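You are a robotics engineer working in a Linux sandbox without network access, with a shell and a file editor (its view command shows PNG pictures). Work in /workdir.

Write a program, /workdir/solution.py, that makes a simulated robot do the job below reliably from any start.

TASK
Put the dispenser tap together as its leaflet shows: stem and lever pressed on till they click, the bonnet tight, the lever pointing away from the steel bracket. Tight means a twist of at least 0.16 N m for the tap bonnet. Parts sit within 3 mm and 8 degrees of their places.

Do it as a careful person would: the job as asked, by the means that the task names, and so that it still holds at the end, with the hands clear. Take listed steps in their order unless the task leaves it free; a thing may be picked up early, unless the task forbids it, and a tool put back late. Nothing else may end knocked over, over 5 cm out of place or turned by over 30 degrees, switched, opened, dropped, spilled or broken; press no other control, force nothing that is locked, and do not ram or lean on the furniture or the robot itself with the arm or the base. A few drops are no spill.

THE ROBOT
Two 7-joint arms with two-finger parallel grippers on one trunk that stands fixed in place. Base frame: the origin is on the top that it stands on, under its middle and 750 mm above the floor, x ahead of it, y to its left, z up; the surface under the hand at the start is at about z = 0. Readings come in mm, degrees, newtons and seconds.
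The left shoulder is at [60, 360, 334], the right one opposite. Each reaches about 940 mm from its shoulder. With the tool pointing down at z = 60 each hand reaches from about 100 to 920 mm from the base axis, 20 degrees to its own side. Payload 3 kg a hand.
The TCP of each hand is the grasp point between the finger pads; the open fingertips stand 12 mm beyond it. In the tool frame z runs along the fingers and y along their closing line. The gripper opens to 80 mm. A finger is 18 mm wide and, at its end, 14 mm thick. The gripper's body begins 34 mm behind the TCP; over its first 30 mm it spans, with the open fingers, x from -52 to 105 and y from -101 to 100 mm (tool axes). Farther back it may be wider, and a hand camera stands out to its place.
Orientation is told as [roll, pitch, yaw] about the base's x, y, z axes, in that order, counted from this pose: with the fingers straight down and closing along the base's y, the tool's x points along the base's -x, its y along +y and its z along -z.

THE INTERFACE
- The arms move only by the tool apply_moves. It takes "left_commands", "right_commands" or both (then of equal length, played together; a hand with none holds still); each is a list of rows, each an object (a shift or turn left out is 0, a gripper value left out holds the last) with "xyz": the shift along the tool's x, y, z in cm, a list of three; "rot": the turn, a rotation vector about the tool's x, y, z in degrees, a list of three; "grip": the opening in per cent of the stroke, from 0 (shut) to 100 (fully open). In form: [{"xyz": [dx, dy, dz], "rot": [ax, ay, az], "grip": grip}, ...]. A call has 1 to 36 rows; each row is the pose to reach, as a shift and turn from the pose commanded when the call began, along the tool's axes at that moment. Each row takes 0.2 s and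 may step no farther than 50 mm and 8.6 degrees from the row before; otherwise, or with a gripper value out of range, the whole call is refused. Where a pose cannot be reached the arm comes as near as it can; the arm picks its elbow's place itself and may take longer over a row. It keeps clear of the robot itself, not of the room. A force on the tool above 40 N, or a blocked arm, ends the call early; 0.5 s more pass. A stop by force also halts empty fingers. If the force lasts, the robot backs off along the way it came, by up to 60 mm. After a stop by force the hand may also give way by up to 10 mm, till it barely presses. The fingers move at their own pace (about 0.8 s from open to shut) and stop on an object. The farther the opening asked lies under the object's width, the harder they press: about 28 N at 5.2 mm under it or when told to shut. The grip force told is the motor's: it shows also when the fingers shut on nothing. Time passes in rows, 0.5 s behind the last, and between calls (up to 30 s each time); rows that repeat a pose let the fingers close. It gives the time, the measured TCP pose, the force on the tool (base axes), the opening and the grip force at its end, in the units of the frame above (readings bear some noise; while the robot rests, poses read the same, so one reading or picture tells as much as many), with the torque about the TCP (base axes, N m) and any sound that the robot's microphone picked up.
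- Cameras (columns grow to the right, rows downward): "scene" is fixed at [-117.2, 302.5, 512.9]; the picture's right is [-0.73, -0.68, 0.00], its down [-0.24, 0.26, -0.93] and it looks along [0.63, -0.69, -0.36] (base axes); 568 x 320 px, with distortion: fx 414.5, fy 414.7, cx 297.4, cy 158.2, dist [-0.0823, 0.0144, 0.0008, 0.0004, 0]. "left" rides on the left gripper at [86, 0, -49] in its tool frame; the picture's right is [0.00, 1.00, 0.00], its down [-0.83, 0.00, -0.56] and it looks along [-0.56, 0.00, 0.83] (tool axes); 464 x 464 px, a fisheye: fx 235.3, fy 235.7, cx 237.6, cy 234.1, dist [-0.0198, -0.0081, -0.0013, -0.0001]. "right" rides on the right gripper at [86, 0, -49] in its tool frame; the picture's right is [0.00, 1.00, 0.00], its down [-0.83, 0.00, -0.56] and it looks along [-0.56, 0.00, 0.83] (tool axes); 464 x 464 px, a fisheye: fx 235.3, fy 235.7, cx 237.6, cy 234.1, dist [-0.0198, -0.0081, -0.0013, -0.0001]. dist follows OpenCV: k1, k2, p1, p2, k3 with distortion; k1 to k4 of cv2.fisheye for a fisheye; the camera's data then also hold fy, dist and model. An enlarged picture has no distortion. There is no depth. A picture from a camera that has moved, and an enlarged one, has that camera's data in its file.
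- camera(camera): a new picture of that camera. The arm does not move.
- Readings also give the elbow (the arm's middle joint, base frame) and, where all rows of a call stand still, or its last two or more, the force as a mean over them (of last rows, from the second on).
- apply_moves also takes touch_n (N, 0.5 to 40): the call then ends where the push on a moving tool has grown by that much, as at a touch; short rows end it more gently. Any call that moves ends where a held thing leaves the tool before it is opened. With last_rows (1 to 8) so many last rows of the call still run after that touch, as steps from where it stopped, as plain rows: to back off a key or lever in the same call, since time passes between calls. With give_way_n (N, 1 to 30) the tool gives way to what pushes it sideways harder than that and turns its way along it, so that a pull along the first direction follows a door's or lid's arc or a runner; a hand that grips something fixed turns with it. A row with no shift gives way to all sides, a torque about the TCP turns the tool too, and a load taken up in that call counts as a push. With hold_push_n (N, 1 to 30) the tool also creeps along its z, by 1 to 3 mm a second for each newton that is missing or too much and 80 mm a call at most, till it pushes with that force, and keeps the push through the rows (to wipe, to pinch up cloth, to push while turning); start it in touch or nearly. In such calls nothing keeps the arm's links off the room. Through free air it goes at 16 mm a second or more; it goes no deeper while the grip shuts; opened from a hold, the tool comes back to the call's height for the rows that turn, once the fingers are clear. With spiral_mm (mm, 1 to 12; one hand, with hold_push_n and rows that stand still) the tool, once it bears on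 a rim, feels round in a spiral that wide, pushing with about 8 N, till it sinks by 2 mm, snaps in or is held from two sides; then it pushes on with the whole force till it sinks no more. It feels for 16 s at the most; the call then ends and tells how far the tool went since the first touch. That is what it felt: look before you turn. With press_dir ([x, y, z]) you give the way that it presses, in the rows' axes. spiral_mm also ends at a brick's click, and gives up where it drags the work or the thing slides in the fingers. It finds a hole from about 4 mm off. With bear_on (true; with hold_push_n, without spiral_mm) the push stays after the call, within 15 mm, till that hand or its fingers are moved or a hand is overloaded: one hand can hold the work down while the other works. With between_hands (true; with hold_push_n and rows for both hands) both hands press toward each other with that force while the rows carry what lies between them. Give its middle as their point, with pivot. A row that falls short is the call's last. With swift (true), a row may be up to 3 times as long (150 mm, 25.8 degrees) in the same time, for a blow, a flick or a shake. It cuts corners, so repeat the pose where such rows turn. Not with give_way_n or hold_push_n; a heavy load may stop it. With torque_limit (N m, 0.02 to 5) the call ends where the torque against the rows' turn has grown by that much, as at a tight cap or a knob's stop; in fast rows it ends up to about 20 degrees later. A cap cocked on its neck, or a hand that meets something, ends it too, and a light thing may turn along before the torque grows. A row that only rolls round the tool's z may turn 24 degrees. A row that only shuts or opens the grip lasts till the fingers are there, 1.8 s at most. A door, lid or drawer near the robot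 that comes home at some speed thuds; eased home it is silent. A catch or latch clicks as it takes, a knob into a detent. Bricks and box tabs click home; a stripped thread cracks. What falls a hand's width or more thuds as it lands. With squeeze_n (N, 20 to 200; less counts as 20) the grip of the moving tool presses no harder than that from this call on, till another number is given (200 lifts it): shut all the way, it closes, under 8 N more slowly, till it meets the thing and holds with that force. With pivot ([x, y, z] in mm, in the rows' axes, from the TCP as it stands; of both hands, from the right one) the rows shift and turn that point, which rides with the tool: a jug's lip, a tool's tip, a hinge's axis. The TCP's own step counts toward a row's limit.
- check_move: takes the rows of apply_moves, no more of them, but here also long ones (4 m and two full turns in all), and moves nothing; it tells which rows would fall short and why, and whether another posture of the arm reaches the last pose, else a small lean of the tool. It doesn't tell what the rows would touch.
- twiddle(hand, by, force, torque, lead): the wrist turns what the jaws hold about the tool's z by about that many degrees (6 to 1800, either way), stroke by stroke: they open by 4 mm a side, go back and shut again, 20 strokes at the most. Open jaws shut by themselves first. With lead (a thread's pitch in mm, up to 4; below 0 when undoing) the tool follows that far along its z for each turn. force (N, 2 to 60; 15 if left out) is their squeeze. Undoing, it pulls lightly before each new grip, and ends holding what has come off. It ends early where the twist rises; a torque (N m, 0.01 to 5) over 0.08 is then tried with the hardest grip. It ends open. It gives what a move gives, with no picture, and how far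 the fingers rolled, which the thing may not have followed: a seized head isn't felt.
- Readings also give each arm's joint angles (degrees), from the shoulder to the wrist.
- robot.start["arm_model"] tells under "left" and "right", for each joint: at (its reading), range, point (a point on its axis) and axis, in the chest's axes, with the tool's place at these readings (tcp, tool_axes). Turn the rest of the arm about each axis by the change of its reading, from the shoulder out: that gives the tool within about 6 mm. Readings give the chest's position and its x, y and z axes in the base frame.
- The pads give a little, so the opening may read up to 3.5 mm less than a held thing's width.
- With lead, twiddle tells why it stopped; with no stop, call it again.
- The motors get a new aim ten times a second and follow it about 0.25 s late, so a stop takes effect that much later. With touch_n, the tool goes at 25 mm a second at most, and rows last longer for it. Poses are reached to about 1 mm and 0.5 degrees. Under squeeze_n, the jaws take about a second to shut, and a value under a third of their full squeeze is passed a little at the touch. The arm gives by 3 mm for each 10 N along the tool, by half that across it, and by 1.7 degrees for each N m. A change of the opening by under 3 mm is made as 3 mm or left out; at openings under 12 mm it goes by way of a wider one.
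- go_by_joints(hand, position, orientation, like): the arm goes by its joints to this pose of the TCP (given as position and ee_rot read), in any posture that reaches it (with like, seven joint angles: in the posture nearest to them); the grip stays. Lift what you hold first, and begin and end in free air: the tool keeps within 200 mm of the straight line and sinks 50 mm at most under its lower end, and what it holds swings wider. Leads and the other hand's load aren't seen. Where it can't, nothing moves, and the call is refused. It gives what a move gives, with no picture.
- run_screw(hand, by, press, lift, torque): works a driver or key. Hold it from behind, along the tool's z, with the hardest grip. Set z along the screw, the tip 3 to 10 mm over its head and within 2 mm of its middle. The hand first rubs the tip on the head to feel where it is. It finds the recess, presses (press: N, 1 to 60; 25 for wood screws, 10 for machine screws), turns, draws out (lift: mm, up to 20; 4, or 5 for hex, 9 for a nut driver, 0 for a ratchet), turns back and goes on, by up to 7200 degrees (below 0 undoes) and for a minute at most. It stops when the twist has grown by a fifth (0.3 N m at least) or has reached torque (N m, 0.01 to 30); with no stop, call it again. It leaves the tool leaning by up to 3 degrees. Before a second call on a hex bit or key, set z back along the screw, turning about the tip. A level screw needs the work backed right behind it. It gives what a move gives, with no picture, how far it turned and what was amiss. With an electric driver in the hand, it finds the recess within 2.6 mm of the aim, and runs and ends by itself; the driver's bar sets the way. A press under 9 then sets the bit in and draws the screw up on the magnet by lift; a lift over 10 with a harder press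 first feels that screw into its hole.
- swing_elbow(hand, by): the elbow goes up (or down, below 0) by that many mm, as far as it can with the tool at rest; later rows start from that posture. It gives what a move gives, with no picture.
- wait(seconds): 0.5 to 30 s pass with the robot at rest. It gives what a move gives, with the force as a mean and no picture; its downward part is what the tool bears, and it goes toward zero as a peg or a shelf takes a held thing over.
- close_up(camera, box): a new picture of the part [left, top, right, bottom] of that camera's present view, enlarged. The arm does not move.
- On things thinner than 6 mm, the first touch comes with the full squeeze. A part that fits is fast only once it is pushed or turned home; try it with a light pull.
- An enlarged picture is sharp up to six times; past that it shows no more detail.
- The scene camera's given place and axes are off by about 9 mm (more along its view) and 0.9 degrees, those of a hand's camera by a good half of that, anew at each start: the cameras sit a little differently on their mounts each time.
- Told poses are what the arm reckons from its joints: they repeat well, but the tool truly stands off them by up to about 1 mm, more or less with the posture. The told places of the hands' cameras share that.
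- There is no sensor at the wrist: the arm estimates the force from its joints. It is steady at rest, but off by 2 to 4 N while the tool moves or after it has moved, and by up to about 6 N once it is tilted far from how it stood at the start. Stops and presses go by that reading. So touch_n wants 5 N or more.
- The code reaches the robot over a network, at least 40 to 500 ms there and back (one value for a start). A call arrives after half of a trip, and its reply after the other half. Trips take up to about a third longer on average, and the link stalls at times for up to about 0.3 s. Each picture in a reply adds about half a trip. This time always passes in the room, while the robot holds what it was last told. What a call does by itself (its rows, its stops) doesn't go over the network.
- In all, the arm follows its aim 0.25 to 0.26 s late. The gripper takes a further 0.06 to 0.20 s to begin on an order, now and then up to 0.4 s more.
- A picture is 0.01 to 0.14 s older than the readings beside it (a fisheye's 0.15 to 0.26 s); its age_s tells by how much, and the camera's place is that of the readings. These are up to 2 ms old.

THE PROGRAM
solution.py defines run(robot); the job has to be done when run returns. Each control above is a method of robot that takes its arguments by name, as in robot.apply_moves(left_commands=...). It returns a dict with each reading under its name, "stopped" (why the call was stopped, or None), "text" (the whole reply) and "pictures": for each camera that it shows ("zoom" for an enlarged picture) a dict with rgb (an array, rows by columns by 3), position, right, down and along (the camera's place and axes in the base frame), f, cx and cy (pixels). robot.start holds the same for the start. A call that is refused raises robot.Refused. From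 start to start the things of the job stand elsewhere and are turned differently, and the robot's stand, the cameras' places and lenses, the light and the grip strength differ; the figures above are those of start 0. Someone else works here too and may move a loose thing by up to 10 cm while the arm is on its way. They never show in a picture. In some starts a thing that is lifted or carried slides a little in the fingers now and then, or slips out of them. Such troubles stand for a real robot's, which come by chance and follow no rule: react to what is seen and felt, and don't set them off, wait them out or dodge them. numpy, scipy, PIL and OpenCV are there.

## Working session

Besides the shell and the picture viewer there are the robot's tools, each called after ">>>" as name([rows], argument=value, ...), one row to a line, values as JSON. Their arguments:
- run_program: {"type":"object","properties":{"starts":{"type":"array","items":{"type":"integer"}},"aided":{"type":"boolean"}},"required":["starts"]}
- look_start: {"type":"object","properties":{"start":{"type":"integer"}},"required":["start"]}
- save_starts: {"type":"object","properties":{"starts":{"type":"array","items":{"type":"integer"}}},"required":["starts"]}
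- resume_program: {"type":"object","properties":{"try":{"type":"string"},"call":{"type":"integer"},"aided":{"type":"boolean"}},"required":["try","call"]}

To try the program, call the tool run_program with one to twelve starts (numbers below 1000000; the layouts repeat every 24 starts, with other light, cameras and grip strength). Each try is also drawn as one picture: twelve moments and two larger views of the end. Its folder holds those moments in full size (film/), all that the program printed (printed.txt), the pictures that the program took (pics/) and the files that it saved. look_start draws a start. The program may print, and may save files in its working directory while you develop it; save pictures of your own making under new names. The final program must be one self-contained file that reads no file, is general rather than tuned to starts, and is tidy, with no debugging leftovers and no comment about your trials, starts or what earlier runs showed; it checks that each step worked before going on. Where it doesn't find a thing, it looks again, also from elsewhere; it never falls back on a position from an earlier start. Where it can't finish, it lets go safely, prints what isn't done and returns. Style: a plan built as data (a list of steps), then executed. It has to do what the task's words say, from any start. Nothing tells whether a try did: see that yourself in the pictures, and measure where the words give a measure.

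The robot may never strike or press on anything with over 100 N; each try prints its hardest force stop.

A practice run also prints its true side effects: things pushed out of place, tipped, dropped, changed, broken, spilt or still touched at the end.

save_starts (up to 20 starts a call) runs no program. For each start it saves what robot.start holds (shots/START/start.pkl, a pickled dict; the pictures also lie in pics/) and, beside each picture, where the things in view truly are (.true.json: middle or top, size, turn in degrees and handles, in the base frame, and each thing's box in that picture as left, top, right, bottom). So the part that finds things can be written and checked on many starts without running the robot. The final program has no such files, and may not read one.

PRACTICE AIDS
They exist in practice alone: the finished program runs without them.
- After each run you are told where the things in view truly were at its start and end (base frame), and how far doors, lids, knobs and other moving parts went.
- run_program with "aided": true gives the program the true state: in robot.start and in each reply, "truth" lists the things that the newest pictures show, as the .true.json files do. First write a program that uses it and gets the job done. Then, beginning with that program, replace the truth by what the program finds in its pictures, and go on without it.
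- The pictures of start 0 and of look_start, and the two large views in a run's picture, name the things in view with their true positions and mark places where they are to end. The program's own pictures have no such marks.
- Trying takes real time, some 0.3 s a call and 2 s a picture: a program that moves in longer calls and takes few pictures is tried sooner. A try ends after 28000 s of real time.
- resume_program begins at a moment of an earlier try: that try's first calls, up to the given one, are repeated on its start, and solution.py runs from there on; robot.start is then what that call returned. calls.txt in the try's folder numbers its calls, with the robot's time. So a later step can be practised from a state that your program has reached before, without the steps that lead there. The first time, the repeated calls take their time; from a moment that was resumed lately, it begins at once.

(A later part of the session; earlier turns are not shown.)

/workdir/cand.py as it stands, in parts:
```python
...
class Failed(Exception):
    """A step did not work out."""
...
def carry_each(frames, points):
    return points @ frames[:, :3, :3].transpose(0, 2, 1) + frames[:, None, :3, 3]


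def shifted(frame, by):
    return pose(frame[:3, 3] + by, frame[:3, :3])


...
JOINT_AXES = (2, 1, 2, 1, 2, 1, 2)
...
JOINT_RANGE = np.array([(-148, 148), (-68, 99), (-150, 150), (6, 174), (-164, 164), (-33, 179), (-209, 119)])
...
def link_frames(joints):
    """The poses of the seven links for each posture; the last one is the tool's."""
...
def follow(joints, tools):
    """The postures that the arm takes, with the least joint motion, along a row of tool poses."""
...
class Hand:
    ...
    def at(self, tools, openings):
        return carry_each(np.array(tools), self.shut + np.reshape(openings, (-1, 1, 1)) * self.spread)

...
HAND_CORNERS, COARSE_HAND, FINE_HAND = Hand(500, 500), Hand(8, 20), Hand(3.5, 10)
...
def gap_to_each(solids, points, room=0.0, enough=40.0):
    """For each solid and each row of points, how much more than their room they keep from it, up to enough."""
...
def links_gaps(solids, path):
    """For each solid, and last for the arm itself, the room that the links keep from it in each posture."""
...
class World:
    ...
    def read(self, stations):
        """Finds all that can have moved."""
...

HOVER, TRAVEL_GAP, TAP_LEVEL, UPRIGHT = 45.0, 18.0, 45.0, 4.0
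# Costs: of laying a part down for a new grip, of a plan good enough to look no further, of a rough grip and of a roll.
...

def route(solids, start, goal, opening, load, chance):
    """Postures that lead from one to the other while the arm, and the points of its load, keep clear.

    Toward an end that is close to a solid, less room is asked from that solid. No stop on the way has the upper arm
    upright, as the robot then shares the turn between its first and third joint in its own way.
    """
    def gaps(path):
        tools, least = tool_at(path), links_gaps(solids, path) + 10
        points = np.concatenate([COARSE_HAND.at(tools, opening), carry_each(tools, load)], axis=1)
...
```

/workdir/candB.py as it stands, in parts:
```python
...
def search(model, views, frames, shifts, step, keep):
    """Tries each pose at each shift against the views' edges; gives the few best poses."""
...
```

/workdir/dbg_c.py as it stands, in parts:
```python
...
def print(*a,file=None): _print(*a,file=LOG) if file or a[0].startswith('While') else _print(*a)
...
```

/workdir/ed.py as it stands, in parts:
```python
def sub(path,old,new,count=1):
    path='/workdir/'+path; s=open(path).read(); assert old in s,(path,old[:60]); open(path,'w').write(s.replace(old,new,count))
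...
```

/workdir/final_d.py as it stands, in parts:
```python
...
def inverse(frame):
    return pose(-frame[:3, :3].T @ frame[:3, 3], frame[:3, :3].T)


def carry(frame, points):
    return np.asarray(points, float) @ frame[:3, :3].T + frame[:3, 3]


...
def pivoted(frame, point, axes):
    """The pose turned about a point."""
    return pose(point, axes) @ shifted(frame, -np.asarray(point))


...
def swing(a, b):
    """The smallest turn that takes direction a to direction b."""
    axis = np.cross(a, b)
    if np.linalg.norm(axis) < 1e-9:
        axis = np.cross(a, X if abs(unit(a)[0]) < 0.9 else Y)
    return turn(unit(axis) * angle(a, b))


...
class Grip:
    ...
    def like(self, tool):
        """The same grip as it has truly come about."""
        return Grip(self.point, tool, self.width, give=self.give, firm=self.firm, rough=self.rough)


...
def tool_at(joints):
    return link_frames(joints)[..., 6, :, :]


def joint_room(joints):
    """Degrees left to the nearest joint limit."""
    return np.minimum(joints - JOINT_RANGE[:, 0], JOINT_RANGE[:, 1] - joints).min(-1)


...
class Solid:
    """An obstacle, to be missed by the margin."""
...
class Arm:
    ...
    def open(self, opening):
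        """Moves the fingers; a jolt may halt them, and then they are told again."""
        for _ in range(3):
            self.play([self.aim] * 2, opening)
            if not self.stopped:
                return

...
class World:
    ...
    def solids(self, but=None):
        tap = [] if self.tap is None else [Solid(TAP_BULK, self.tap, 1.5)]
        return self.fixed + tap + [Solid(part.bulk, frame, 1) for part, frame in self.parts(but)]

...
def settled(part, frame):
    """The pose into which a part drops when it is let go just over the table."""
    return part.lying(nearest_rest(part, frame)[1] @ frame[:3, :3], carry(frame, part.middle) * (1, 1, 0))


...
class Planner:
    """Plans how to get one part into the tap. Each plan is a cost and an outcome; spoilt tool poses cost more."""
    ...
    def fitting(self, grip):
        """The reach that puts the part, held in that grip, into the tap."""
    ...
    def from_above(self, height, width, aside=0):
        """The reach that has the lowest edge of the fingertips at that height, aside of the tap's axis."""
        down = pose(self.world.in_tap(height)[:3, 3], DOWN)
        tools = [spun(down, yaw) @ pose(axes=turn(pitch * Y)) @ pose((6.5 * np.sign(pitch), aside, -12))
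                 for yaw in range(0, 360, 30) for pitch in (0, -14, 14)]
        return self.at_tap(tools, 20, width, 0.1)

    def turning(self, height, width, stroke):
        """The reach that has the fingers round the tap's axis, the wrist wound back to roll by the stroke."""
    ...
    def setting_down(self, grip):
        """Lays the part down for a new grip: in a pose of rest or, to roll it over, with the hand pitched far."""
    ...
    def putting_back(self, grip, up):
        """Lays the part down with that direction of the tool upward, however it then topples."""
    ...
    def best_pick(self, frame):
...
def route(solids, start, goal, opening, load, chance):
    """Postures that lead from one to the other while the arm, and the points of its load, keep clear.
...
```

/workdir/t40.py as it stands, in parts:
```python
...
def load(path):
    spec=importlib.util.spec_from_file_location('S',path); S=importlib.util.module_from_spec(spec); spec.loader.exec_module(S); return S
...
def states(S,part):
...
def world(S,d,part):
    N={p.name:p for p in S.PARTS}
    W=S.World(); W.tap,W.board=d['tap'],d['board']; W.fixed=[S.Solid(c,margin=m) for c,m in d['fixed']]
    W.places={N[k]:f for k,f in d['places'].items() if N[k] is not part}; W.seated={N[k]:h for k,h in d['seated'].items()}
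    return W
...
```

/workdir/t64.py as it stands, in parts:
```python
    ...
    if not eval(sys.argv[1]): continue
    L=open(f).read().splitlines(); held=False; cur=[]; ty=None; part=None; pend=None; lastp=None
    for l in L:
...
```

```bash
cd /workdir && cat src/k_hand.py src/l_job.py; cat src/g_arm.py | sed -n 20,200p
```

```text
# ---------------------------------------------------------------- looking, picking and placing

# Anything may lie on the table, so the hand travels above this.
CLUTTER = Solid([box((-400, 1400), (-1400, 900), (-200, 28))])
# Where to try for a hole that was missed: along the camera's line of sight, and across it.
HOPS = ((0, 0), (1.5, 0), (-1.5, 0), (3, 0), (-3, 0), (0.8, 1.4), (-0.8, -1.4), (0.8, -1.4), (-0.8, 1.4))
TOUCH, PRESS_HELD, PRESS_ON_TOP = 4.5, 24, 28
THREAD_PITCH, STROKE, TIGHT = 1.5, 120, 0.16


class Worker:
    """The right arm with its camera, its picture of the table and what it holds."""

    def __init__(self, robot):
        self.robot, self.arm, self.world = robot, Arm(robot), World()
        self.eye = Eye(robot, self.arm)
        self.part, self.grip, self.taken_upright, self.reach = None, None, None, None
        self.spoilt, self.doubted, self.clicked, self.maybe_in_tap = [], [], set(), set()
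        self.stations, self.tap_sightings, self.chance = itertools.cycle(STATIONS), 0, np.random.default_rng(0)

    # -- getting about

    def planner(self, part):
        return Planner(self.world, part, self.arm.joints, self.spoilt)

    def held(self):
        """The pose of the part in the hand."""
        return self.arm.tool @ inverse(self.grip.tool)

    def check_hold(self):
        part, grip = self.part, self.grip
        if part is None:
            return
        low, high = (3, 80) if grip.rough else (max(grip.width - 4.5 - (part.soft or 0), 3), grip.width + 2.5)
        if self.arm.squeeze < 1 or not low < self.arm.opening < high:
            self.part = None
            raise Failed(f"the {part.name} is not in the fingers")

    def rise(self):
        """Takes the hand back up the way that it came down."""
        reach, self.reach = self.reach, None
        for _ in range(0 if reach is None else 3):
            left = reach.hover - reach.height_of(self.arm.tool)
            if left > 4:
                self.arm.move(nudged(self.arm.tool, reach.way * left), 6)

    def travel(self, joints, opening=None):
        """Takes the arm to a posture by a way that is clear, and plans anew if it strays from that."""
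        self.rise()
        self.check_hold()
        arm = self.arm
        if opening is not None:
            arm.open(opening)
        load = np.zeros((0, 3)) if self.part is None else carry(inverse(self.grip.tool), self.part.skin)
        for _ in range(6):
            for posture in route(self.world.solids() + [CLUTTER], arm.joints, joints, arm.opening, load, self.chance):
                try:
                    arm.take_posture(posture)
                finally:
                    self.check_hold()
                if posture is joints:
                    return
                if abs(arm.joints - posture).max() > 15:
                    break
        raise Failed("the arm does not keep to its way")

    def come_over(self, reach):
        """Brings the hand to where the reach begins; a reach that it cannot get to stays spoilt."""
        if reach is None:
            raise Failed("the hand has no room to work there")
        self.spoilt.append(reach.goal)
        self.travel(reach.joints, reach.opening if self.part is None else None)
        self.arm.move(reach.above(reach.hover))
        self.reach = reach
        self.spoilt.pop()

    def let_go(self):
        self.arm.open(max(self.reach.opening, self.arm.opening + 6))
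        self.part = None
        self.rise()

    def park_left_hand(self):
        reply = self.robot.wait(seconds=0.5)
        way = tool_axes(*reply["left_ee_rot"])[2] * (LEFT_PARKING[2] - reply["left_position"][2]) / 10
        self.robot.apply_moves(left_commands=[{"xyz": (way * share).tolist()} for share in np.linspace(0.125, 1, 8)])
        reply = self.robot.go_by_joints(hand="left", position=list(LEFT_PARKING), orientation=[0, 0, 0])
        if np.linalg.norm(np.subtract(reply["left_position"], LEFT_PARKING)) > 30:
            raise Failed("the left hand did not get there")

    # -- looking

    def stand_at(self, station):
        found = postures(aimed(*station))
        found = found[(abs(found[:, 0]) < 90) & (abs(found[:, 2]) < 90)]
        joints = found[abs(link_frames(found)[:, 3, 1, 3] - SHOULDER[1] - 20).argmin()]
        self.travel(joints) if self.world.fixed else self.arm.take_posture(joints)

    def pictures_from(self, station):
        self.stand_at(station)
        return self.eye.wide(), [self.eye.patch(middle, TILE_HALF) for middle in TILES]

    def pads_view(self):
        side = self.arm.opening / 2 + 10
        return self.eye.close(carry(self.arm.tool, box((-9, 9), (-side, side), (-6, 12))), 6)

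    def first_survey(self):
        """Finds the tap and, with its help, the true seat of the camera; then all else."""
        def mapped():
            for view in pads + [view for wide, tiles in pictures for view in [wide, *tiles]]:
                view.set_mount(self.eye.mount)
            return [Station(*p) for p in pictures]

        pads, pictures = [], []
        for opening in (30, 80):
            self.arm.open(opening)
            pads.append(self.pads_view())
        for station in next(self.stations):
            pictures.append(self.pictures_from(station))
            pads.append(self.pads_view())
        if self.eye.place_by_pads(pads) < 0.5:
            raise Failed("the fingers do not show as they should")
        self.eye.mount, self.world.tap = calibrate(self.eye.mount, *self.world.find_tap(mapped()), pads)
        self.world.read(mapped())

    def seek(self, part):
        """Surveys the table anew, from one set of standpoints after another, till the part's place is known."""
        for _ in STATIONS:
            if part not in self.world.places:
                self.rise()
                self.arm.open(80)
                self.world.read([Station(*self.pictures_from(station)) for station in next(self.stations)])
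        if part not in self.world.places:
            self.maybe_in_tap.add(part)
            raise Failed(f"the {part.name} is not to be seen")

    def view_of(self, points, border, but):
        view = self.eye.close(points, border)
        view.blockers += self.world.blockers(but)
        return view

    def look_closely(self, part):
        """Corrects a lying part's pose by a close picture, unless it is hidden; forgets the pose if it is not there."""
        frame = self.world.places.pop(part)
        middle, points = carry(frame, part.middle), carry(frame, part.skin)
        view = self.view_of(points, 14, part)
        if view.shows(points).mean() > 0.4:
            found, support = locate_closely(part, view, frame, self.world.levels(middle))
            if support < 0.48:
                self.world.missed[part].append(middle)
                raise Failed(f"the {part.name} is not where it was")
            frame = part.unspun(found, frame)
        self.world.places[part] = frame

    def look_at_held(self, lifted=True):
        """Measures how the part sits in the fingers; gives how far that is from what was thought, and the picture.

        If a lifted part cannot be made out, its grip counts as a rough one, so that it is laid down and taken anew.
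        """
        part, tool, before = self.part, self.arm.tool, self.held()
        points = carry(before, part.skin)
        if np.linalg.norm(before[:2, 3] - self.world.tap[:2, 3]) < 15 and before[2, 3] < part.brink + 12:
            points = np.vstack([points, carry(self.world.tap, lathe((14, 55), (14, RIM)))])
        view = self.view_of(points, 10, part)
        frame, support = fit_held(part, view, before, self.grip, lifted)
        seen = support > part.sure - 0.15
        frame = frame if seen else before
        self.grip = self.grip.like(inverse(frame) @ tool)
        view.blockers = [view.blockers[0], (part.shape, frame)]
        if lifted and not seen and self.grip.firm and self.doubted.count(part) < 2:
            self.doubted.append(part)
            self.grip.firm, self.grip.rough = False, True
            return np.inf, view
        return abs(difference(before, frame) / (1, 1, 1, 2, 2, 2)).max(), view

    def tap_in(self, view):
        """The tap's pose as this close picture has it; the mean of all such becomes the pose to go by."""
        world = self.world
        view.blockers += [(part.shape, frame) for part, frame in world.parts()]
        frame, support = fit(TAP, [view], world.tap, springs(1, 1, 0.3, 0.02, 0.02, 0.1), [2.5, 2, 1.3, 1, 0.7, 0.5])
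        if support < 0.3:
            return world.tap
        self.tap_sightings += 1
        world.tap = shifted(world.tap, (frame - world.tap)[:3, 3] / (self.tap_sightings + 0.5))
        return frame

    def look_in_tap(self, part):
        """The part's height in the tap, or None if it is not seen to sit straight there from either of two sides."""
        world, tap, views = self.world, self.world.tap, []
        world.places.pop(part, None)
        self.maybe_in_tap.add(part)
        planner = Planner(world, part, self.arm.joints, [])
        for _ in range(2):
            world.seated[part] = part.landing
            try:
                self.come_over(planner.from_above(max(part.brink, part.landing + part.top) + 4, 50)[1])
                planner.spoilt += [spun(self.reach.goal, by) for by in range(-60, 61, 15)]
                view = self.eye.close(carry(tap, lathe((16, 55), (16, 100), (16 if part.round else 42, 100))), 6)
                view.set_mount(inverse(view.tool) @ tap @ inverse(self.tap_in(view)) @ view.camera)
            finally:
                del world.seated[part]
            view.blockers[1:] = [(BORE, tap)] + [(other.shape, frame) for other, frame in world.parts()]
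            views.append(view)
            frame = fit_in_tap(part, views, tap)
            if frame is not None:
                off = difference(part.unspun(spun(tap, 180), frame), frame)
                straight = max(abs(off[:2])) < 2.5 + part.play / 2 and max(abs(off[3:])) < 6
                if straight and off[2] < part.landing + 2 + part.play:
                    world.seated[part] = off[2]
                    return off[2]
        self.maybe_in_tap.discard(part)
        if frame is not None:
            world.places[part] = frame
        return None

    # -- handling the parts

    def pick_up(self, part):
        """Comes down on the part, following it by close pictures, grips it and lifts it."""
        arm, world = self.arm, self.world
        self.seek(part)
        world.taken_from[part].append(world.places[part])
        plan = self.planner(part).best_pick(world.places[part])[1]
        if plan is None:
            del world.places[part]
            raise Failed(f"the hand has no room round the {part.name}")
        planned, grip, reach = plan
        world.places[part], goal = planned, reach.goal
        self.come_over(reach)
        for lower in (False, True):
            if lower:
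                arm.move(reach.above(22))
            self.look_closely(part)
            middle, change = carry(planned, part.middle), difference(planned, world.places[part])
            shift = carry(world.places[part], part.middle) - middle
            if np.linalg.norm(shift) > 4 or np.linalg.norm(change[3:]) > 9:
                return
            reach.goal = shifted(pivoted(goal, middle, turn(Z * change[5])), shift)
        frame = world.places.pop(part)
        self.clicked.discard(part)
        self.spoilt.append(reach.goal)
        if not arm.approach(reach.goal) and reach.height_of(arm.tool) > 2.5:
            raise Failed(f"a finger met something beside the {part.name}")
        arm.open(0 if part.soft is None else grip.width - part.soft)
        point, closing = carry(frame, grip.point), arm.tool[:3, 1]
        frame = pivoted(frame, point, swing((frame @ grip.tool)[:3, 1], closing))
        frame = shifted(frame, closing * ((arm.tool[:3, 3] - point) @ closing))
        self.part, self.grip, self.taken_upright = part, grip.like(inverse(frame) @ arm.tool), arm.tool[2, :3]
        try:
            self.check_hold()
        except Failed:
            arm.open(reach.opening)
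            raise
        self.look_at_held(lifted=False)
        self.rise()
        self.check_hold()
        self.spoilt.pop()

    def lay_down(self, plan):
        """Sets the held part down as planned or, with no plan, in a roomy place as it was taken."""
        part = self.part
        plan = plan or self.planner(part).putting_back(self.grip, self.taken_upright)[1]
        self.come_over(plan)
        self.look_at_held()
        self.arm.move(plan.above(22))
        self.check_hold()
        lowest = carry(plan.goal @ inverse(self.grip.tool), part.skin)[:, 2].min()
        self.arm.approach(shifted(plan.goal, Z * max(0.5 - lowest, -1)))
        self.check_hold()
        self.world.places[part] = settled(part, self.held())
        self.let_go()

    def bring(self, part):
        """Brings the part over the tap in a grip that lets it go in, laying it down to grip it anew where need be."""
        for _ in range(12):
            if self.part is None:
                self.pick_up(part)
                continue
            planner = self.planner(part)
            cost, reach = planner.fitting(self.grip)
            other_cost, other = NOTHING if cost < FAIR + REGRIP else planner.setting_down(self.grip)
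            if reach is None or other_cost < cost:
                self.lay_down(other)
                continue
            self.come_over(reach)
            if self.look_at_held()[0] < 2:
                return
        raise Failed(f"no good grip on the {part.name} came about")

    def correct_by_touch(self, part, sight):
        """Where a part has come down beside its hole, its height tells how far along the camera's sight it truly is.

        Gives whether its place in the fingers had to be corrected.
        """
        off = 0 if part.shelf is None else self.held()[2, 3] - part.shelf
        if abs(off) < 1.8:
            return False
        way = Z + 40 * sight * sight[2]
        self.grip = self.grip.like(inverse(shifted(self.held(), -off * way / way[2])) @ self.arm.tool)
        return True

    def feel_in(self, part):
        """Lowers the held part into the tap, trying round about if it comes down beside its hole.

        If that fails, its grip counts as a rough one.
        """
        arm, world, hops = self.arm, self.world, list(HOPS)

        def tool_for(height, place):
            return part.unspun(pose(place + height * Z, world.in_tap(0)[:3, :3]), self.held()) @ self.grip.tool

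        lift = (self.reach.goal @ inverse(self.grip.tool))[2, 3] - part.landing
        lift = min(lift + 1.5, part.fall) if lift > 0.5 else 0
        for _ in HOPS:
            along, across = hops.pop(0)
            arm.move(tool_for(part.brink + 14, world.tap[:3, 3]), 6)
            arm.move(tool_for(part.brink + 9, world.tap[:3, 3]))
            self.check_hold()
            moved, view = self.look_at_held()
            if moved > 4:
                raise Failed(f"the {part.name} has slid in the fingers")
            sight = unit(self.held()[:3, 3] - view.eye)
            ahead = unit(sight * (1, 1, 0))
            place = self.tap_in(view)[:3, 3] * (1, 1, 0) + along * ahead + across * np.cross(Z, ahead)
            arm.approach(tool_for(part.brink + 1.5, place), (0.6, 1))
            arm.sink(self.held()[2, 3] - part.landing - lift, TOUCH, 1.5)
            self.check_hold()
            if self.held()[2, 3] < part.entered:
                return
            if self.correct_by_touch(part, sight):
                hops = list(HOPS)
            arm.move(shifted(arm.tool, Z * (part.brink + 5 - self.held()[2, 3])), 4)
        self.grip.firm, self.grip.rough = False, True
        raise Failed(f"the {part.name} does not go in")

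    def press(self, part, force, depth):
        """Pushes down till the part clicks, and a little more; gives the push that was reached."""
        clicks = self.arm.clicks
        push = self.arm.sink(depth, force, 0.8)
        if self.arm.clicks > clicks:
            self.clicked.add(part)
            self.arm.move(shifted(self.arm.aim, -0.5 * Z))
        self.arm.relax()
        return push

    def put_in(self, part):
        if self.part is None and part in self.maybe_in_tap and self.look_in_tap(part) is not None:
            return
        self.bring(part)
        self.maybe_in_tap.add(part)
        clicks = self.arm.clicks
        self.feel_in(part)
        if self.arm.clicks > clicks:
            self.clicked.add(part)
        elif part.clicks:
            self.press(part, PRESS_HELD, 6)
        else:
            self.arm.relax()
        if part.clicks and part not in self.clicked:
            self.look_at_held()
            if self.held()[2, 3] > part.landing + 3 or angle(self.held()[:3, 2], Z) > 7:
                raise Failed(f"the {part.name} does not go down into its place")
        self.let_go()
        if self.look_in_tap(part) is None:
            raise Failed(f"the {part.name} does not sit in the tap")

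    def press_home(self, part):
        """Presses on top of the part with a fingertip, if it has not clicked in the grip."""
        if part in self.clicked:
            return
        if part not in self.world.seated:
            self.put_in(part)
            return self.press_home(part)
        top = part.landing + part.top
        reach = self.planner(part).from_above(top, 0, 7.5)[1]
        self.come_over(reach)
        self.arm.open(0)
        self.arm.approach(reach.above(4))
        push = self.press(part, PRESS_ON_TOP, 9)
        height = self.look_in_tap(part)
        if height is None or part not in self.clicked and (push < PRESS_ON_TOP or height > part.seat + 1):
            raise Failed(f"the {part.name} did not click")

    def roll(self, degrees, lead, **options):
        """Rolls the hand about its axis, following a thread of that pitch; gives how far it got."""
        start = self.arm.tool
        goal = spun(shifted(self.arm.aim, -Z * lead * degrees / 360), degrees)
        self.arm.move(goal, turn_step=12 if lead else 20, **options)
        return -difference(start, self.arm.tool)[5]

    def twist(self, step):
        """Rolls on in small steps; gives the mean twist that the arm reads."""
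        twists = []
        for _ in range(8):
            self.roll(step, 0)
            twists.append(self.arm.torque[2])
        return np.mean(twists[2:])

    def screw_down(self, part):
        """Turns the part, stroke by stroke, till twice in a row the fingers slip on it at a twist that counts as tight.

        What the arm reads with open fingers is taken off the twist.
        """
        arm, world = self.arm, self.world
        if part not in world.seated:
            self.put_in(part)
        height = world.seated[part]
        self.come_over(self.planner(part).turning(height + 3, 46, STROKE)[1])
        start = self.reach.goal
        arm.move(self.reach.above(20))
        if not arm.approach(start):
            raise Failed(f"a finger met something beside the {part.name}")
        stiff, idle = 0, 0.0
        for _ in range(28):
            arm.open(0)
            if abs(arm.opening - 35.5) > 2.5:
                arm.open(self.reach.opening)
                raise Failed(f"the {part.name} is not in the fingers")
            began, turned, twist = arm.tool[:3, 3], 0, -np.inf
            while turned < STROKE - 30 and twist - idle < TIGHT:
                turned += max(self.roll(STROKE - 20 - turned, THREAD_PITCH, torque_limit=0.2), 5)
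                if arm.stopped or height < part.seat + 0.5:
                    twist, turned = self.twist(3), turned + 24
            height = max(height - turned * THREAD_PITCH / 360, part.seat)
            start = pose((*(began + arm.tool[:3, 3])[:2] / 2, height + 15), start[:3, :3])
            arm.open(self.reach.opening)
            if twist > -np.inf:
                idle = self.twist(-3)
            stiff = stiff + 1 if twist - idle > TIGHT + 0.02 else 0
            if stiff == 2:
                height = self.look_in_tap(part)
                if height is None or height > part.seat + 1.1:
                    raise Failed(f"the {part.name} is stiff but not down")
                return
            arm.move(start, turn_step=20)
        self.look_in_tap(part)
        raise Failed(f"the {part.name} does not get tight")

    def withdraw(self):
        """Lays down what is still held and takes the hand up and away."""
        if self.part is not None:
            self.lay_down(None)
        self.stand_at(STATIONS[0][0])


# ---------------------------------------------------------------- the job

PLAN = (
    ("move the left hand out of the way", Worker.park_left_hand),
    ("find the tap and its parts", Worker.first_survey),
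    ("put the seal cup into the body", Worker.put_in, CUP),
    ("put the stem into the seal cup", Worker.put_in, STEM),
    ("press the stem till it clicks", Worker.press_home, STEM),
    ("put the spring over the stem", Worker.put_in, SPRING),
    ("put the bonnet on the body", Worker.put_in, BONNET),
    ("screw the bonnet tight", Worker.screw_down, BONNET),
    ("put the lever on the stem, pointing away from the bracket", Worker.put_in, LEVER),
    ("press the lever till it clicks", Worker.press_home, LEVER),
)
LAST_STEP = ("take the hand away", Worker.withdraw)
ATTEMPTS = 14


def carry_out(worker, aim, action, *things):
    """Tries a step till it works or the attempts are spent; tells which. No trouble ends the program."""
    for _ in range(ATTEMPTS):
        try:
            action(worker, *things)
            return True
        except Exception as trouble:
            print(f"While trying to {aim}: {trouble}")
    return False


def run(robot):
    worker = Worker(robot)
    left = list(itertools.dropwhile(lambda step: carry_out(worker, *step), PLAN))
    if not carry_out(worker, *LAST_STEP):
        left.append(LAST_STEP)
    print("Not done: " + "; ".join(step[0] for step in left) if left else "The tap is assembled.")
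        self.tool = pose(reply["right_position"], tool_axes(*reply["right_ee_rot"]))
        self.joints = np.array(reply["right_joint angles"])
        self.force, self.torque = np.array(reply["right_wrist_force"]), np.array(reply["right_torque"])
        self.opening, self.squeeze = reply["right_opening"], reply["right_grip_force"]
        self.stopped = reply["stopped"]
        self.clicks += any("snap" in line or "click" in line for line in reply["text"].splitlines() if "heard" in line)
        short = "out of reach" in reply["text"]
        self.aim = self.tool if aim is None or self.stopped or short else aim
        if short:
            raise Failed("the arm cannot get there")

    def play(self, tools, opening=None, **options):
        steps = [inverse(self.aim) @ tool for tool in tools]
        grip = {} if opening is None else {"grip": float(np.clip(opening / 0.8, 0, 100))}
        rows = [{"xyz": (s[:3, 3] / 10).tolist(), "rot": turn_of(s[:3, :3]).tolist(), **grip} for s in steps]
        self.note(self.robot.apply_moves(right_commands=rows, **options), tools[-1])

    def open(self, opening):
        """Moves the fingers; a jolt may halt them, and then they are told again."""
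        for _ in range(3):
            self.play([self.aim] * 2, opening)
            if not self.stopped:
                return

    def move(self, goal, step=8.0, turn_step=5.0, **options):
        """Goes straight to the pose, step mm to a row."""
        step = max(step, np.linalg.norm(goal[:3, 3] - self.aim[:3, 3]) / 32)
        self.play(between(self.aim, goal, step, turn_step) + [goal], **options)

    def approach(self, goal, shares=(0.5, 0.8, 1)):
        """Goes gently to the pose in legs, each making up for the lag of the last; False if it meets something."""
        start = self.tool
        for share in shares:
            tool = nudged(start, share * difference(start, goal))
            for _ in range(2):
                self.move(nudged(tool, np.clip(difference(self.tool, self.aim), -1.5, 1.5)), 3, touch_n=7)
                if not self.stopped:
                    break
            else:
                return False
        return True

    def sink(self, depth, limit, step):
        """Goes down in short steps, yielding sideways, till it is that deep, pushes with that force or hears a click.

        Gives the push at the end.
        """
        free, floor, clicks = self.force, self.tool[2, 3] - depth, self.clicks
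        for _ in range(int((depth + limit / 3) / step) + 2):
            push, left = self.force - free, self.tool[2, 3] - floor
            if push[2] > limit or left < 0.3 or self.clicks > clicks:
                break
            aside = 0.1 * unit(push * (1, 1, 0)) * max(np.linalg.norm(push[:2]) - 2.5, 0)
            self.move(shifted(self.aim, aside - Z * min(step, left + 0.3)))
            if self.stopped:
                break
        return self.force[2] - free[2]

    def relax(self):
        self.move(self.tool)

    def take_posture(self, joints, halvings=3):
        """Goes by the joints; where the robot finds no way, in shorter legs, and the shortest of them straight."""
        tool = tool_at(joints)
        orientation = Rotation.from_matrix(tool[:3, :3] @ DOWN).as_euler("xyz", degrees=True)
        try:
            self.note(self.robot.go_by_joints(hand="right", position=tool[:3, 3].tolist(),
                                              orientation=orientation.tolist(), like=joints.tolist()), tool)
        except self.robot.Refused:
            if halvings:
                for leg in ((self.joints + joints) / 2, joints):
                    self.take_posture(leg, halvings - 1)
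            else:
                self.move(tool, 12)
        if self.stopped:
            raise Failed("the arm was stopped on its way")
        if abs(link_frames(self.joints) - link_frames(joints))[:, :3, 3].max() > 90:
            raise Failed("the arm took another posture than it should")
```

```bash
cd /workdir && sed -i 's/ty=None; part/ty=-315; part/' t64.py && python3 t64.py "r>=44"
```

```text
188 trips; z max pct [131. 154. 201. 251. 318. 513.] dy [ -0.   1.  68. 124. 143. 211.] legs [ 2.  4.  5.  7.  9. 10.]
bonnet 32 [157. 195. 222. 275.] [  0.  24.  83. 119.]
lever 49 [139. 194. 243. 795.] [  1.  85. 143. 212.]
seal cup 31 [137. 180. 209. 409.] [  1.  32.  62. 110.]
spring 29 [144. 188. 226. 254.] [  0.   6.  85. 114.]
stem 47 [184. 248. 333. 574.] [ 68. 114. 152. 217.]
drop z 34 went 10 lever 049_start149
drop z 52 went 19 lever 050_start158
drop z 56 went 14 bonnet 061_start203
drop z 63 went 16 lever 061_start208
drop z 66 went 6 lever 061_start208
drop z 89 went 140 lever 061_start208
drop z 101 went 18 lever 061_start209
drop z 105 went 41 stem 064_start216
drop z 138 went 21 stem 050_start162
drop z 160 went 78 lever 049_start149
drop z 164 went 11 stem 050_start163
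```

```bash
cd /workdir && cp -r src src_v9 && cat > t65.py <<'EOF'
# offline: collect loaded trips of nominal plans in all layouts
from t40 import *
S=load('final_d.py')
st=states(S,S.CUP); trips=[]
for lay in eval(sys.argv[1]):
    d=st[lay]; W=world(S,d,None); q=np.array([10.9,-19.1,17.5,139.8,-6,94.3,7.2]); t=time.process_time()
    def go(reach,load=None,op=None):
        global q
        if load is not None: trips.append(dict(lay=lay,part=part.name,q=q,goal=reach.joints,op=op,solids=[(s.shape.clouds,s.margin) for s in W.solids()+[S.CLUTTER]],load=load,tap=W.tap))
        q=reach.joints
    for part in S.PARTS:
        if part not in W.places: continue
        frame=W.places[part]
        for k in range(5):
            W.places[part]=frame; W.taken_from[part].append(frame)
            c,plan=S.Planner(W,part,q,[]).best_pick(frame)
            if plan is None: break
            same,grip,reach=plan; go(reach); del W.places[part]
            grip=grip.like(S.inverse(same)@S.pivoted(reach.goal,S.carry(same,grip.point),S.swing(reach.goal[:3,1],(same@grip.tool)[:3,1])))
            ld=S.carry(S.inverse(grip.tool),part.skin)
            P=S.Planner(W,part,q,[]); cost,fit=P.fitting(grip)
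            oc,other=S.NOTHING if cost<S.FAIR+S.REGRIP else P.setting_down(grip)
            if not(fit is None or oc<cost): go(fit,ld,grip.width); break
            other=other or P.putting_back(grip,reach.goal[2,:3])[1]
            if other is None: break
            go(other,ld,grip.width); frame=S.settled(part,other.goal@S.inverse(grip.tool))
        W.places.pop(part,None); W.seated[part]=part.landing; P=S.Planner(W,part,q,[])
        r=P.from_above(max(part.brink,part.landing+part.top)+4,50)[1]
        if r: go(r)
        if part is S.BONNET:
            r=S.Planner(W,part,q,[]).turning(part.landing+3,46,120)[1]
            if r: go(r)
    print(lay,len(trips),'%.0fs'%(time.process_time()-t),flush=True)
pickle.dump(trips,open(sys.argv[2],'wb'))
EOF
(OMP_NUM_THREADS=1 python3 t65.py "range(0,24,2)" trips_a.pkl > ta.txt 2>&1 &) ; OMP_NUM_THREADS=1 timeout 560 python3 t65.py "range(1,24,2)" trips_b.pkl | tail -3; sleep 5; tail -3 ta.txt
```

```text
19 57 43s
21 63 62s
23 69 35s
16 51 14s
18 57 41s
20 63 38s
```

```bash
cd /workdir && sleep 40; tail -1 ta.txt; cat > t66.py <<'EOF'
# offline: routes for loaded trips
from t40 import *
S=load(sys.argv[1]); T=pickle.load(open('trips_a.pkl','rb'))+pickle.load(open('trips_b.pkl','rb'))
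R=[]
for i,t in enumerate(T):
    solids=[S.Solid(c,margin=m) for c,m in t['solids']]; t0=time.process_time()
    try: way=S.route(solids,t['q'],t['goal'],t['op'],t['load'],np.random.default_rng(i))
    except S.Failed: print(i,'NOROUTE'); continue
    path=np.vstack([np.linspace(a,b,12) for a,b in zip([t['q']]+way,way)]); p=S.tool_at(path)[:,:3,3]
    ends=p[[0,-1]]; out=np.maximum(np.maximum(ends.min(0)-p,p-ends.max(0)),0)[:,:2].max()
    r=(p[:,2].max(),(p[:,1]-t['tap'][1,3]).max(),out,len(way),np.linalg.norm(np.diff(p,axis=0),axis=1).sum(),time.process_time()-t0,abs(t['q']-t['goal']).max())
    R.append(r)
    if r[0]>float(sys.argv[2]) or r[2]>float(sys.argv[3]): print(i,'L%d'%t['lay'],t['part'],np.array(r),ends.round().tolist())
R=np.array(R); print(len(R)); print('      z    dy   out legs  length cpu  dq')
for q in (25,50,75,90,95,100): print(q,np.percentile(R,q,axis=0))
print('mean',R.mean(0))
EOF
python3 t66.py final_d.py 250 150
```

```text
22 70 50s
8 L2 stem [267.5  35.1  44.4   4.  618.7   0.4  88.1] [[423.0, -564.0, 57.0], [287.0, -374.0, 117.0]]
13 L4 stem [269.5 128.7  20.5   4.  569.7   0.5  55. ] [[441.0, -310.0, 60.0], [370.0, -96.0, 60.0]]
20 L6 stem [ 281.5   23.6   88.7    8.  1082.6    0.7  208.1] [[213.0, -554.0, 58.0], [334.0, -422.0, 117.0]]
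30 L10 stem [ 239.3  146.6  155.8    6.  1215.8    5.1  251.4] [[159.0, -224.0, 57.0], [338.0, -223.0, 117.0]]
32 L10 bonnet [206.    0.6 159.5   6.  668.8   1.4 150.9] [[236.0, -440.0, 58.0], [339.0, -214.0, 130.0]]
35 L12 stem [227.1 115.7 189.1   4.  683.    0.4  71.8] [[494.0, -369.0, 57.0], [471.0, -103.0, 59.0]]
39 L12 lever [207.4 118.2 164.5   7.  823.7   0.7 310.9] [[243.0, -461.0, 63.0], [340.0, -214.0, 134.0]]
41 L14 stem [225.8  26.8 176.5   3.  677.7   0.2 114.6] [[262.0, -431.0, 57.0], [341.0, -224.0, 118.0]]
44 L14 lever [263.7 122.8  90.3   7.  763.6   6.1 106.9] [[436.0, -483.0, 71.0], [430.0, -92.0, 71.0]]
53 L18 stem [ 440.7  146.7  287.3   12.  1631.4    2.   251. ] [[212.0, -124.0, 57.0], [339.0, -223.0, 117.0]]
60 L20 spring [251.6   0.5  57.    3.  389.8   0.1  68.1] [[419.0, -274.0, 59.0], [341.0, -214.0, 130.0]]
67 L22 spring [258.7  -6.6  90.6   5.  555.2   0.3 126.9] [[218.0, -537.0, 58.0], [340.0, -322.0, 124.0]]
69 L22 lever [303.6  17.4 162.9   7.  734.2   6.4 123.1] [[323.0, -364.0, 64.0], [337.0, -314.0, 135.0]]
70 L1 seal cup [260.6 225.5 186.6   3.  568.7   0.2  63.2] [[273.0, -276.0, 69.0], [338.0, -315.0, 114.0]]
75 L1 lever [202.8   0.  176.4   6.  717.2   3.1 239.7] [[345.0, -498.0, 77.0], [338.0, -314.0, 131.0]]
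76 L3 seal cup [160.9   0.9 151.    3.  557.8   0.1 101.6] [[238.0, -569.0, 68.0], [341.0, -313.0, 113.0]]
87 L7 stem [ 226.8  256.6  170.7   10.  1343.     1.6  284.3] [[339.0, -489.0, 59.0], [220.0, -128.0, 59.0]]
88 L7 stem [ 395.3   84.4   77.8    5.  1111.4    3.2  209.7] [[214.0, -130.0, 57.0], [338.0, -224.0, 118.0]]
97 L9 lever [175.3  11.5 159.9   3.  502.9   1.3 148.2] [[318.0, -566.0, 80.0], [338.0, -415.0, 132.0]]
103 L11 lever [283.6  42.8  48.6   5.  888.4   0.7 169.9] [[446.0, -518.0, 64.0], [336.0, -313.0, 134.0]]
112 L15 stem [ 420.3   94.   116.1    8.  1040.5    5.3  161.1] [[440.0, -269.0, 57.0], [338.0, -223.0, 117.0]]
115 L15 lever [275.6   6.8 203.6   6.  800.1   0.7 199.2] [[216.0, -353.0, 79.0], [340.0, -214.0, 134.0]]
117 L17 stem [186.5   3.7 161.5   6.  669.4   0.7 112.2] [[344.0, -491.0, 57.0], [342.0, -224.0, 118.0]]
121 L19 seal cup [180.5  51.7 181.3   4.  605.5   0.3  56.1] [[224.0, -266.0, 69.0], [289.0, -316.0, 114.0]]
122 L19 stem [324.4  98.5  57.4   5.  750.4   0.2 158.9] [[221.0, -528.0, 57.0], [385.0, -217.0, 59.0]]
123 L19 stem [ 515.3  123.8   92.5    6.  1105.     3.3  110.9] [[385.0, -219.0, 57.0], [289.0, -324.0, 117.0]]
129 L21 stem [251.  158.9 154.1   6.  872.6   0.9 209.1] [[212.0, -129.0, 57.0], [345.0, -223.0, 119.0]]
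130 L21 spring [416.8  78.3 107.1   5.  804.6   0.3 126.3] [[445.0, -207.0, 60.0], [343.0, -212.0, 132.0]]
135 L23 stem [ 591.4  328.7  338.    14.  1910.9   10.4  248.7] [[250.0, -303.0, 57.0], [339.0, -224.0, 117.0]]
137 L23 bonnet [ 460.   304.4  303.5    9.  1374.9    5.2  152.9] [[259.0, -465.0, 58.0], [340.0, -214.0, 130.0]]
139
      z    dy   out legs  length cpu  dq
25 [137.6   0.   19.5   3.  278.7   0.1  69.5]
50 [171.5   5.   47.2   4.  361.7   0.2 108.5]
75 [206.7  92.2  99.2   6.  586.5   0.8 152.5]
90 [264.5 120.5 159.6   7.  840.3   2.9 208.3]
95 [ 331.4  146.6  177.     8.1 1084.8    5.4  248.9]
100 [ 591.4  328.7  338.    14.  1910.9   14.   310.9]
mean [189.5  38.9  66.8   4.3 475.3   1.  118.1]
```

```bash
cd /workdir && cat ed.py && python3 - <<'EOF'
from ed import *
s=open(J).read()
i=s.index('def route(')
new='''def pulled_in(joints, low, high):
    """A posture nearby that has the TCP within those bounds."""
    for _ in range(3):
        frames = link_frames(joints)
        place = frames[6, :3, 3]
        slopes = np.cross(frames[np.arange(7), :3, JOINT_AXES], place - frames[:, :3, 3])
        slopes *= np.minimum(np.minimum(joints - JOINT_RANGE[:, 0], JOINT_RANGE[:, 1] - joints) / 25, 1)[:, None]
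        joints = joints + np.degrees(np.linalg.pinv(slopes.T) @ (np.clip(place, low, high) - place))
        joints = np.clip(joints, JOINT_RANGE[:, 0] + 6, JOINT_RANGE[:, 1] - 6)
    return joints


def route(solids, start, goal, opening, load, chance):
    """Postures that lead from one to the other while the arm, and the points of its load, keep clear.

    Toward an end that is close to a solid, less room is asked from that solid. No stop on the way has the upper arm
    upright, as the robot then shares the turn between its first and third joint in its own way.
    A load is carried low and close by, within bounds that widen as long as no way is found.
    """
    def gaps(path):
        tools, least = tool_at(path), links_gaps(solids, path) + 10
        points = np.concatenate([COARSE_HAND.at(tools, opening), carry_each(tools, load)], axis=1)
        room = np.r_[COARSE_HAND.room, np.zeros(len(load))]
        least[:-1] = np.minimum(least[:-1], gap_to_each(solids, points, room, TRAVEL_GAP))
        return least

    def farthest(a, b):
        """The last posture on the way from a to b up to which all is clear."""
        path = np.linspace(a, b, int(abs(b - a).max() / 2) + 2)
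        places = tool_at(path)[:, :3, 3]
        apart = np.linalg.norm(places[:, None] - end_places, axis=2)
        grown = np.maximum(abs(path[:, None] - ends).max(2) / 4, apart / 10)
        needed = np.minimum((slack[:, None] + grown).min(2), TRAVEL_GAP)
        astray = abs(places - np.clip(places, *bounds)).max(1) > 25
        for k in range(1, len(path), 8):
            blocked = np.flatnonzero((gaps(path[k:k + 8]) < needed[:, k:k + 8]).any(0) | astray[k:k + 8])
            if len(blocked):
                return path[k + blocked[0] - 1]
        return b

    def grow(tree, target):
        way = min(tree, key=lambda way: np.linalg.norm((way[-1] - target) * (1, 1, 1, 1, 0.6, 0.6, 0.4)))
        for _ in range(20):
            left, aim = abs(target - way[-1]).max(), target
            if len(load) and left > 30:
                aim = pulled_in(way[-1] + (target - way[-1]) * 20 / left, *bounds)
            reached = farthest(way[-1], aim)
            if reached is not aim:
                reached = way[-1] + 0.8 * (reached - way[-1])
                if abs(reached - way[-1]).max() < 0.5:
                    break
            if abs(reached[1]) < UPRIGHT and reached is not start and reached is not goal:
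                break
            way = way + [reached]
            tree.append(way)
            if reached is not aim or reached is target or abs(target - reached).max() > left - 2:
                break
        return way

    ends = np.array([start, goal])
    end_places, slack = tool_at(ends)[:, :3, 3], np.minimum(gaps(ends) - 1.5, 8)
    bounds = np.array([end_places.min(0), np.maximum(end_places.max(0), Z * CARRYING_HEIGHT)]) + [[-20], [20]]
    widening = np.array([[-1], [1]]) * (WIDEN if len(load) else np.inf)
    bounds = bounds + widening
    trees = [[start]], [[goal]]
    ways = [start], grow(trees[1], start)
    for count in range(4000):
        if ways[0][-1] is ways[1][-1]:
            way, steps = ways[0] + ways[1][-2::-1], [start]
            while steps[-1] is not goal:
                after = next(i for i, posture in enumerate(way) if posture is steps[-1]) + 1
                steps.append(next((p for p in way[:after:-1] if farthest(steps[-1], p) is p), way[after]))
            stops = [p for a, b in zip(steps, steps[1:]) for p in np.linspace(a, b, int(abs(b - a).max() / 45) + 2)[1:]]
            return [posture for posture in stops[:-1] if abs(posture[1]) >= UPRIGHT] + [goal]
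        side, bounds = count % 2, bounds + widening
        via = ends[side] + chance.uniform() ** 2 * (ends[1 - side] - ends[side])
        via += chance.normal(0, min(10 + count / 6, 60), 7)
        if count % 4 < 2:
            via = trees[side][chance.integers(len(trees[side]))][-1]
            via, = follow(via, [shifted(tool_at(via), chance.normal((-25, 15, 50), (45, 25, 45)))])
        way = grow(trees[side], pulled_in(np.clip(via, JOINT_RANGE[:, 0] + 6, JOINT_RANGE[:, 1] - 6), *bounds))
        ways = (way, grow(trees[1 - side], way[-1]))[::1 - 2 * side]
    raise Failed("there is no clear way for the arm")
'''
s=s[:i]+new
s=s.replace("HOVER, TRAVEL_GAP, TAP_LEVEL, UPRIGHT = 45.0, 18.0, 45.0, 4.0","HOVER, TRAVEL_GAP, TAP_LEVEL, UPRIGHT, CARRYING_HEIGHT = 45.0, 18.0, 45.0, 4.0, 110.0\nWIDEN = 0.3")
open(J,'w').write(s)
EOF
cat src/[a-z]_*.py > cand.py; OMP_NUM_THREADS=1 timeout 570 python3 t66.py cand.py 220 100
```

```text
def sub(path,old,new,count=1):
    path='/workdir/'+path; s=open(path).read(); assert old in s,(path,old[:60]); open(path,'w').write(s.replace(old,new,count))
def cut(path,start,end,new):
    path='/workdir/'+path; s=open(path).read(); a=s.index(start); b=s.index(end,a) if end else len(s); open(path,'w').write(s[:a]+new+s[b:])
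A,B,C,D,E,G,H,I,J,K,L=['src/%s.py'%n for n in 'a_core b_models c_vision d_kinematics e_collision g_arm h_eye i_survey j_plan k_hand l_job'.split()]
37 L12 spring [171.9 104.6 104.1   3.  392.6   1.2 110.6] [[232.0, -215.0, 59.0], [340.0, -214.0, 130.0]]
39 L12 lever [181.  143.9 143.6   9.  645.5   0.9 310.9] [[243.0, -461.0, 63.0], [340.0, -214.0, 134.0]]
49 L16 bonnet [133.8 111.  110.8   4.  338.8   0.3 119.3] [[209.0, -290.0, 72.0], [337.0, -214.0, 129.0]]
53 L18 stem [192.5  89.8 109.7  11.  908.1   2.6 251. ] [[212.0, -124.0, 57.0], [339.0, -223.0, 117.0]]
57 L20 seal cup [116.7 119.7 120.    5.  364.6   0.4 113.2] [[439.0, -227.0, 69.0], [339.0, -215.0, 114.0]]
81 L5 seal cup [125.9 131.4 133.    3.  321.8   0.1  85.4] [[221.0, -235.0, 69.0], [336.0, -216.0, 114.0]]
117 L17 stem [148.9  96.1 105.9   4.  561.5   0.4 112.2] [[344.0, -491.0, 57.0], [342.0, -224.0, 118.0]]
132 L21 lever [152.4 117.2 117.4   4.  434.5   1.2 130.6] [[301.0, -263.0, 65.0], [339.0, -215.0, 134.0]]
135 L23 stem [ 177.8   95.7  117.4   10.  1047.4    4.3  248.7] [[250.0, -303.0, 57.0], [339.0, -224.0, 117.0]]
138 L23 lever [142.2 106.1 106.4   4.  557.4   1.7 169.4] [[248.0, -414.0, 64.0], [337.0, -215.0, 133.0]]
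139
      z    dy   out legs  length cpu  dq
25 [130.1  -0.    9.9   2.5 219.1   0.1  69.5]
50 [140.4   3.5  28.5   3.  308.    0.3 108.5]
75 [152.9  85.2  46.1   5.  400.1   1.  152.5]
90 [171.3 115.1  89.9   7.  583.    1.9 208.3]
95 [181.2 119.9 106.7   9.1 766.3   3.2 248.9]
100 [ 204.7  143.9  143.6   14.  1047.4   14.1  310.9]
mean [142.4  30.6  35.    4.1 346.8   0.9 118.1]
```

```bash
cd /workdir && python3 - <<'EOF'
from ed import *
sub(J,"""    bounds = np.array([end_places.min(0), np.maximum(end_places.max(0), Z * CARRYING_HEIGHT)]) + [[-20], [20]]
    widening = np.array([[-1], [1]]) * (WIDEN if len(load) else np.inf)
    bounds = bounds + widening
""","""    widening = np.array([[-1], [1]]) * (WIDEN if len(load) else np.inf)
    bounds = np.sort(end_places, axis=0) + 60 * widening
    bounds[1, 2] = max(bounds[1, 2], CARRYING_HEIGHT)
""")
sub(J,"4.0, 110.0","4.0, 130.0")
EOF
cat src/[a-z]_*.py > cand.py; OMP_NUM_THREADS=1 timeout 570 python3 t66.py cand.py 200 70
```

```text
24 L8 seal cup [124.6   0.9  87.9   3.  458.1   1.7 102.7] [[221.0, -572.0, 68.0], [342.0, -314.0, 113.0]]
39 L12 lever [206.   65.9  78.5   8.  563.6   1.3 310.9] [[243.0, -461.0, 63.0], [340.0, -214.0, 134.0]]
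53 L18 stem [240.7  89.8 172.2  10.  981.5   4.6 251. ] [[212.0, -124.0, 57.0], [339.0, -223.0, 117.0]]
59 L20 stem [185.8  82.6  70.4   7.  684.1   2.1 213.8] [[216.0, -132.0, 57.0], [339.0, -224.0, 117.0]]
69 L22 lever [177.   45.9  70.6   5.  470.1   2.1 123.1] [[323.0, -364.0, 64.0], [337.0, -314.0, 135.0]]
76 L3 seal cup [146.9   0.9  80.6   4.  531.4   1.6 101.6] [[238.0, -569.0, 68.0], [341.0, -313.0, 113.0]]
82 L5 stem [173.4   4.   78.    5.  419.7   1.9 139.3] [[451.0, -274.0, 57.0], [337.0, -223.0, 117.0]]
88 L7 stem [192.1  84.4  89.1   8.  719.2   3.5 209.7] [[214.0, -130.0, 57.0], [338.0, -224.0, 118.0]]
112 L15 stem [173.9  22.6  74.1   5.  462.9   2.8 161.1] [[440.0, -269.0, 57.0], [338.0, -223.0, 117.0]]
114 L15 bonnet [149.8   0.3  73.4   5.  399.8   3.  110.7] [[389.0, -491.0, 56.0], [337.0, -214.0, 130.0]]
135 L23 stem [ 267.2   -9.2  150.1    9.  1003.2    5.3  248.7] [[250.0, -303.0, 57.0], [339.0, -224.0, 117.0]]
139
      z    dy   out legs  length cpu  dq
25 [130.1  -0.   10.8   3.  211.4   0.1  69.5]
50 [138.    1.7  21.2   4.  303.2   0.3 108.5]
75 [151.7  49.7  39.7   5.  401.9   0.9 152.5]
90 [167.8 104.2  58.8   7.  527.6   2.  208.3]
95 [177.1 119.   74.5   8.  715.8   3.  248.9]
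100 [ 267.2  137.9  172.2   10.  1003.2    5.6  310.9]
mean [141.7  22.9  29.    4.1 331.4   0.8 118.1]
```

```bash
cd /workdir && ls rt | wc -l; cat > t67.py <<'EOF'
from t40 import *
S=load(sys.argv[1]); R=[]
for f in sorted(glob.glob('rt/*.pkl')):
    d=pickle.load(open(f,'rb'))
    if len(d)!=5 or not len(d[4]): continue
    q,goal,op,sol,ld=d; solids=[S.Solid(c,margin=m) for c,m in sol]; t0=time.process_time()
    try: way=S.route(solids,q,goal,op,ld,np.random.default_rng(1))
    except S.Failed: print(f,'NOROUTE %.0f'%(time.process_time()-t0),flush=True); continue
    path=np.vstack([np.linspace(a,b,12) for a,b in zip([q]+way,way)]); p=S.tool_at(path)[:,:3,3]
    ends=p[[0,-1]]; out=np.maximum(np.maximum(ends.min(0)-p,p-ends.max(0)),0)[:,:2].max()
    R.append((p[:,2].max(),out,len(way),np.linalg.norm(np.diff(p,axis=0),axis=1).sum(),time.process_time()-t0,-S.joint_room(np.array(way)).min(),(S.joint_room(np.array(way))<10).sum()))
R=np.array(R); print(len(R)); print('      z    out legs  length cpu  -room nlim')
for q in (25,50,75,90,100): print(q,np.percentile(R,q,axis=0))
print('mean',R.mean(0))
EOF
export OMP_NUM_THREADS=1; (timeout 570 python3 t67.py final_d.py > ta.txt 2>&1 &); timeout 570 python3 t67.py cand.py; sleep 3; cat ta.txt
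```

```text
16
12
      z    out legs  length cpu  -room nlim
25 [146.5  29.2   5.5 445.    1.9  -7.7   1. ]
50 [163.   56.6   7.5 614.1   2.5  -6.2   2. ]
75 [172.4  85.4   8.5 736.6   3.   -6.    3.2]
90 [197.   99.4  10.9 823.    4.7  -6.    6.7]
100 [ 202.3  159.7   12.  1046.9   13.4   -5.9    7. ]
mean [163.7  61.1   7.3 616.6   3.3  -7.8   2.6]
```

```bash
cd /workdir && sleep 20; cat ta.txt; grep -h " go " runs/06[1-4]_start*/log.txt runs/05*_start*/log.txt 2>/dev/null | python3 -c "
import sys,re,numpy as np
R=np.array([(-148,148),(-68,99),(-150,150),(6,174),(-164,164),(-33,179),(-209,119)])
A=[]
for l in sys.stdin:
    m=re.search(r'\] \[([-\d,]+)\] F.*dev (\d+)',l)
    if m:
        q=np.array(m[1].split(','),float); room=np.minimum(q-R[:,0],R[:,1]-q); A.append((room.min(),room.argmin(),int(m[2]),abs(q[1])))
A=np.array(A); print(len(A))
for lo,hi in ((-99,4),(4,8),(8,12),(12,20),(20,99)):
    s=(A[:,0]>=lo)&(A[:,0]<hi)&(A[:,3]>8); print(lo,hi,s.sum(),np.percentile(A[s,2],(50,90,99,100)) if s.any() else '',np.bincount(A[s,1].astype(int),minlength=7))
"; grep -h REFUSED runs/06*_start*/log.txt runs/05*_start*/log.txt | wc -l
```

```text
12
      z    out legs  length cpu  -room nlim
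25 [185.1  75.1   4.8 643.4   1.7  -8.7   1. ]
50 [231.1 142.6   7.5 953.3   2.   -6.4   1.5]
75 [ 320.   177.1   11.2 1143.5    7.2   -6.     3.2]
90 [ 435.3  223.9   12.  1491.2   11.3   -6.     4.9]
100 [ 499.   298.4   12.  1724.7   25.5   -5.9    6. ]
mean [265.1 135.2   7.8 957.3   5.7  -7.8   2.2]
2286
-99 4 11 [ 4.  16.  24.1 25. ] [4 0 3 0 1 3 0]
4 8 195 [ 2.    5.   11.12 20.  ] [  5   2   4  67  11 106   0]
8 12 243 [ 2.    5.    8.58 15.  ] [ 18   1   0  88  14 120   2]
12 20 559 [ 2.    5.   11.42 36.  ] [ 17   4   3 347  29 153   6]
20 99 754 [ 1.  3.  8. 12.] [  5  10   7 707   4  16   5]
51
```

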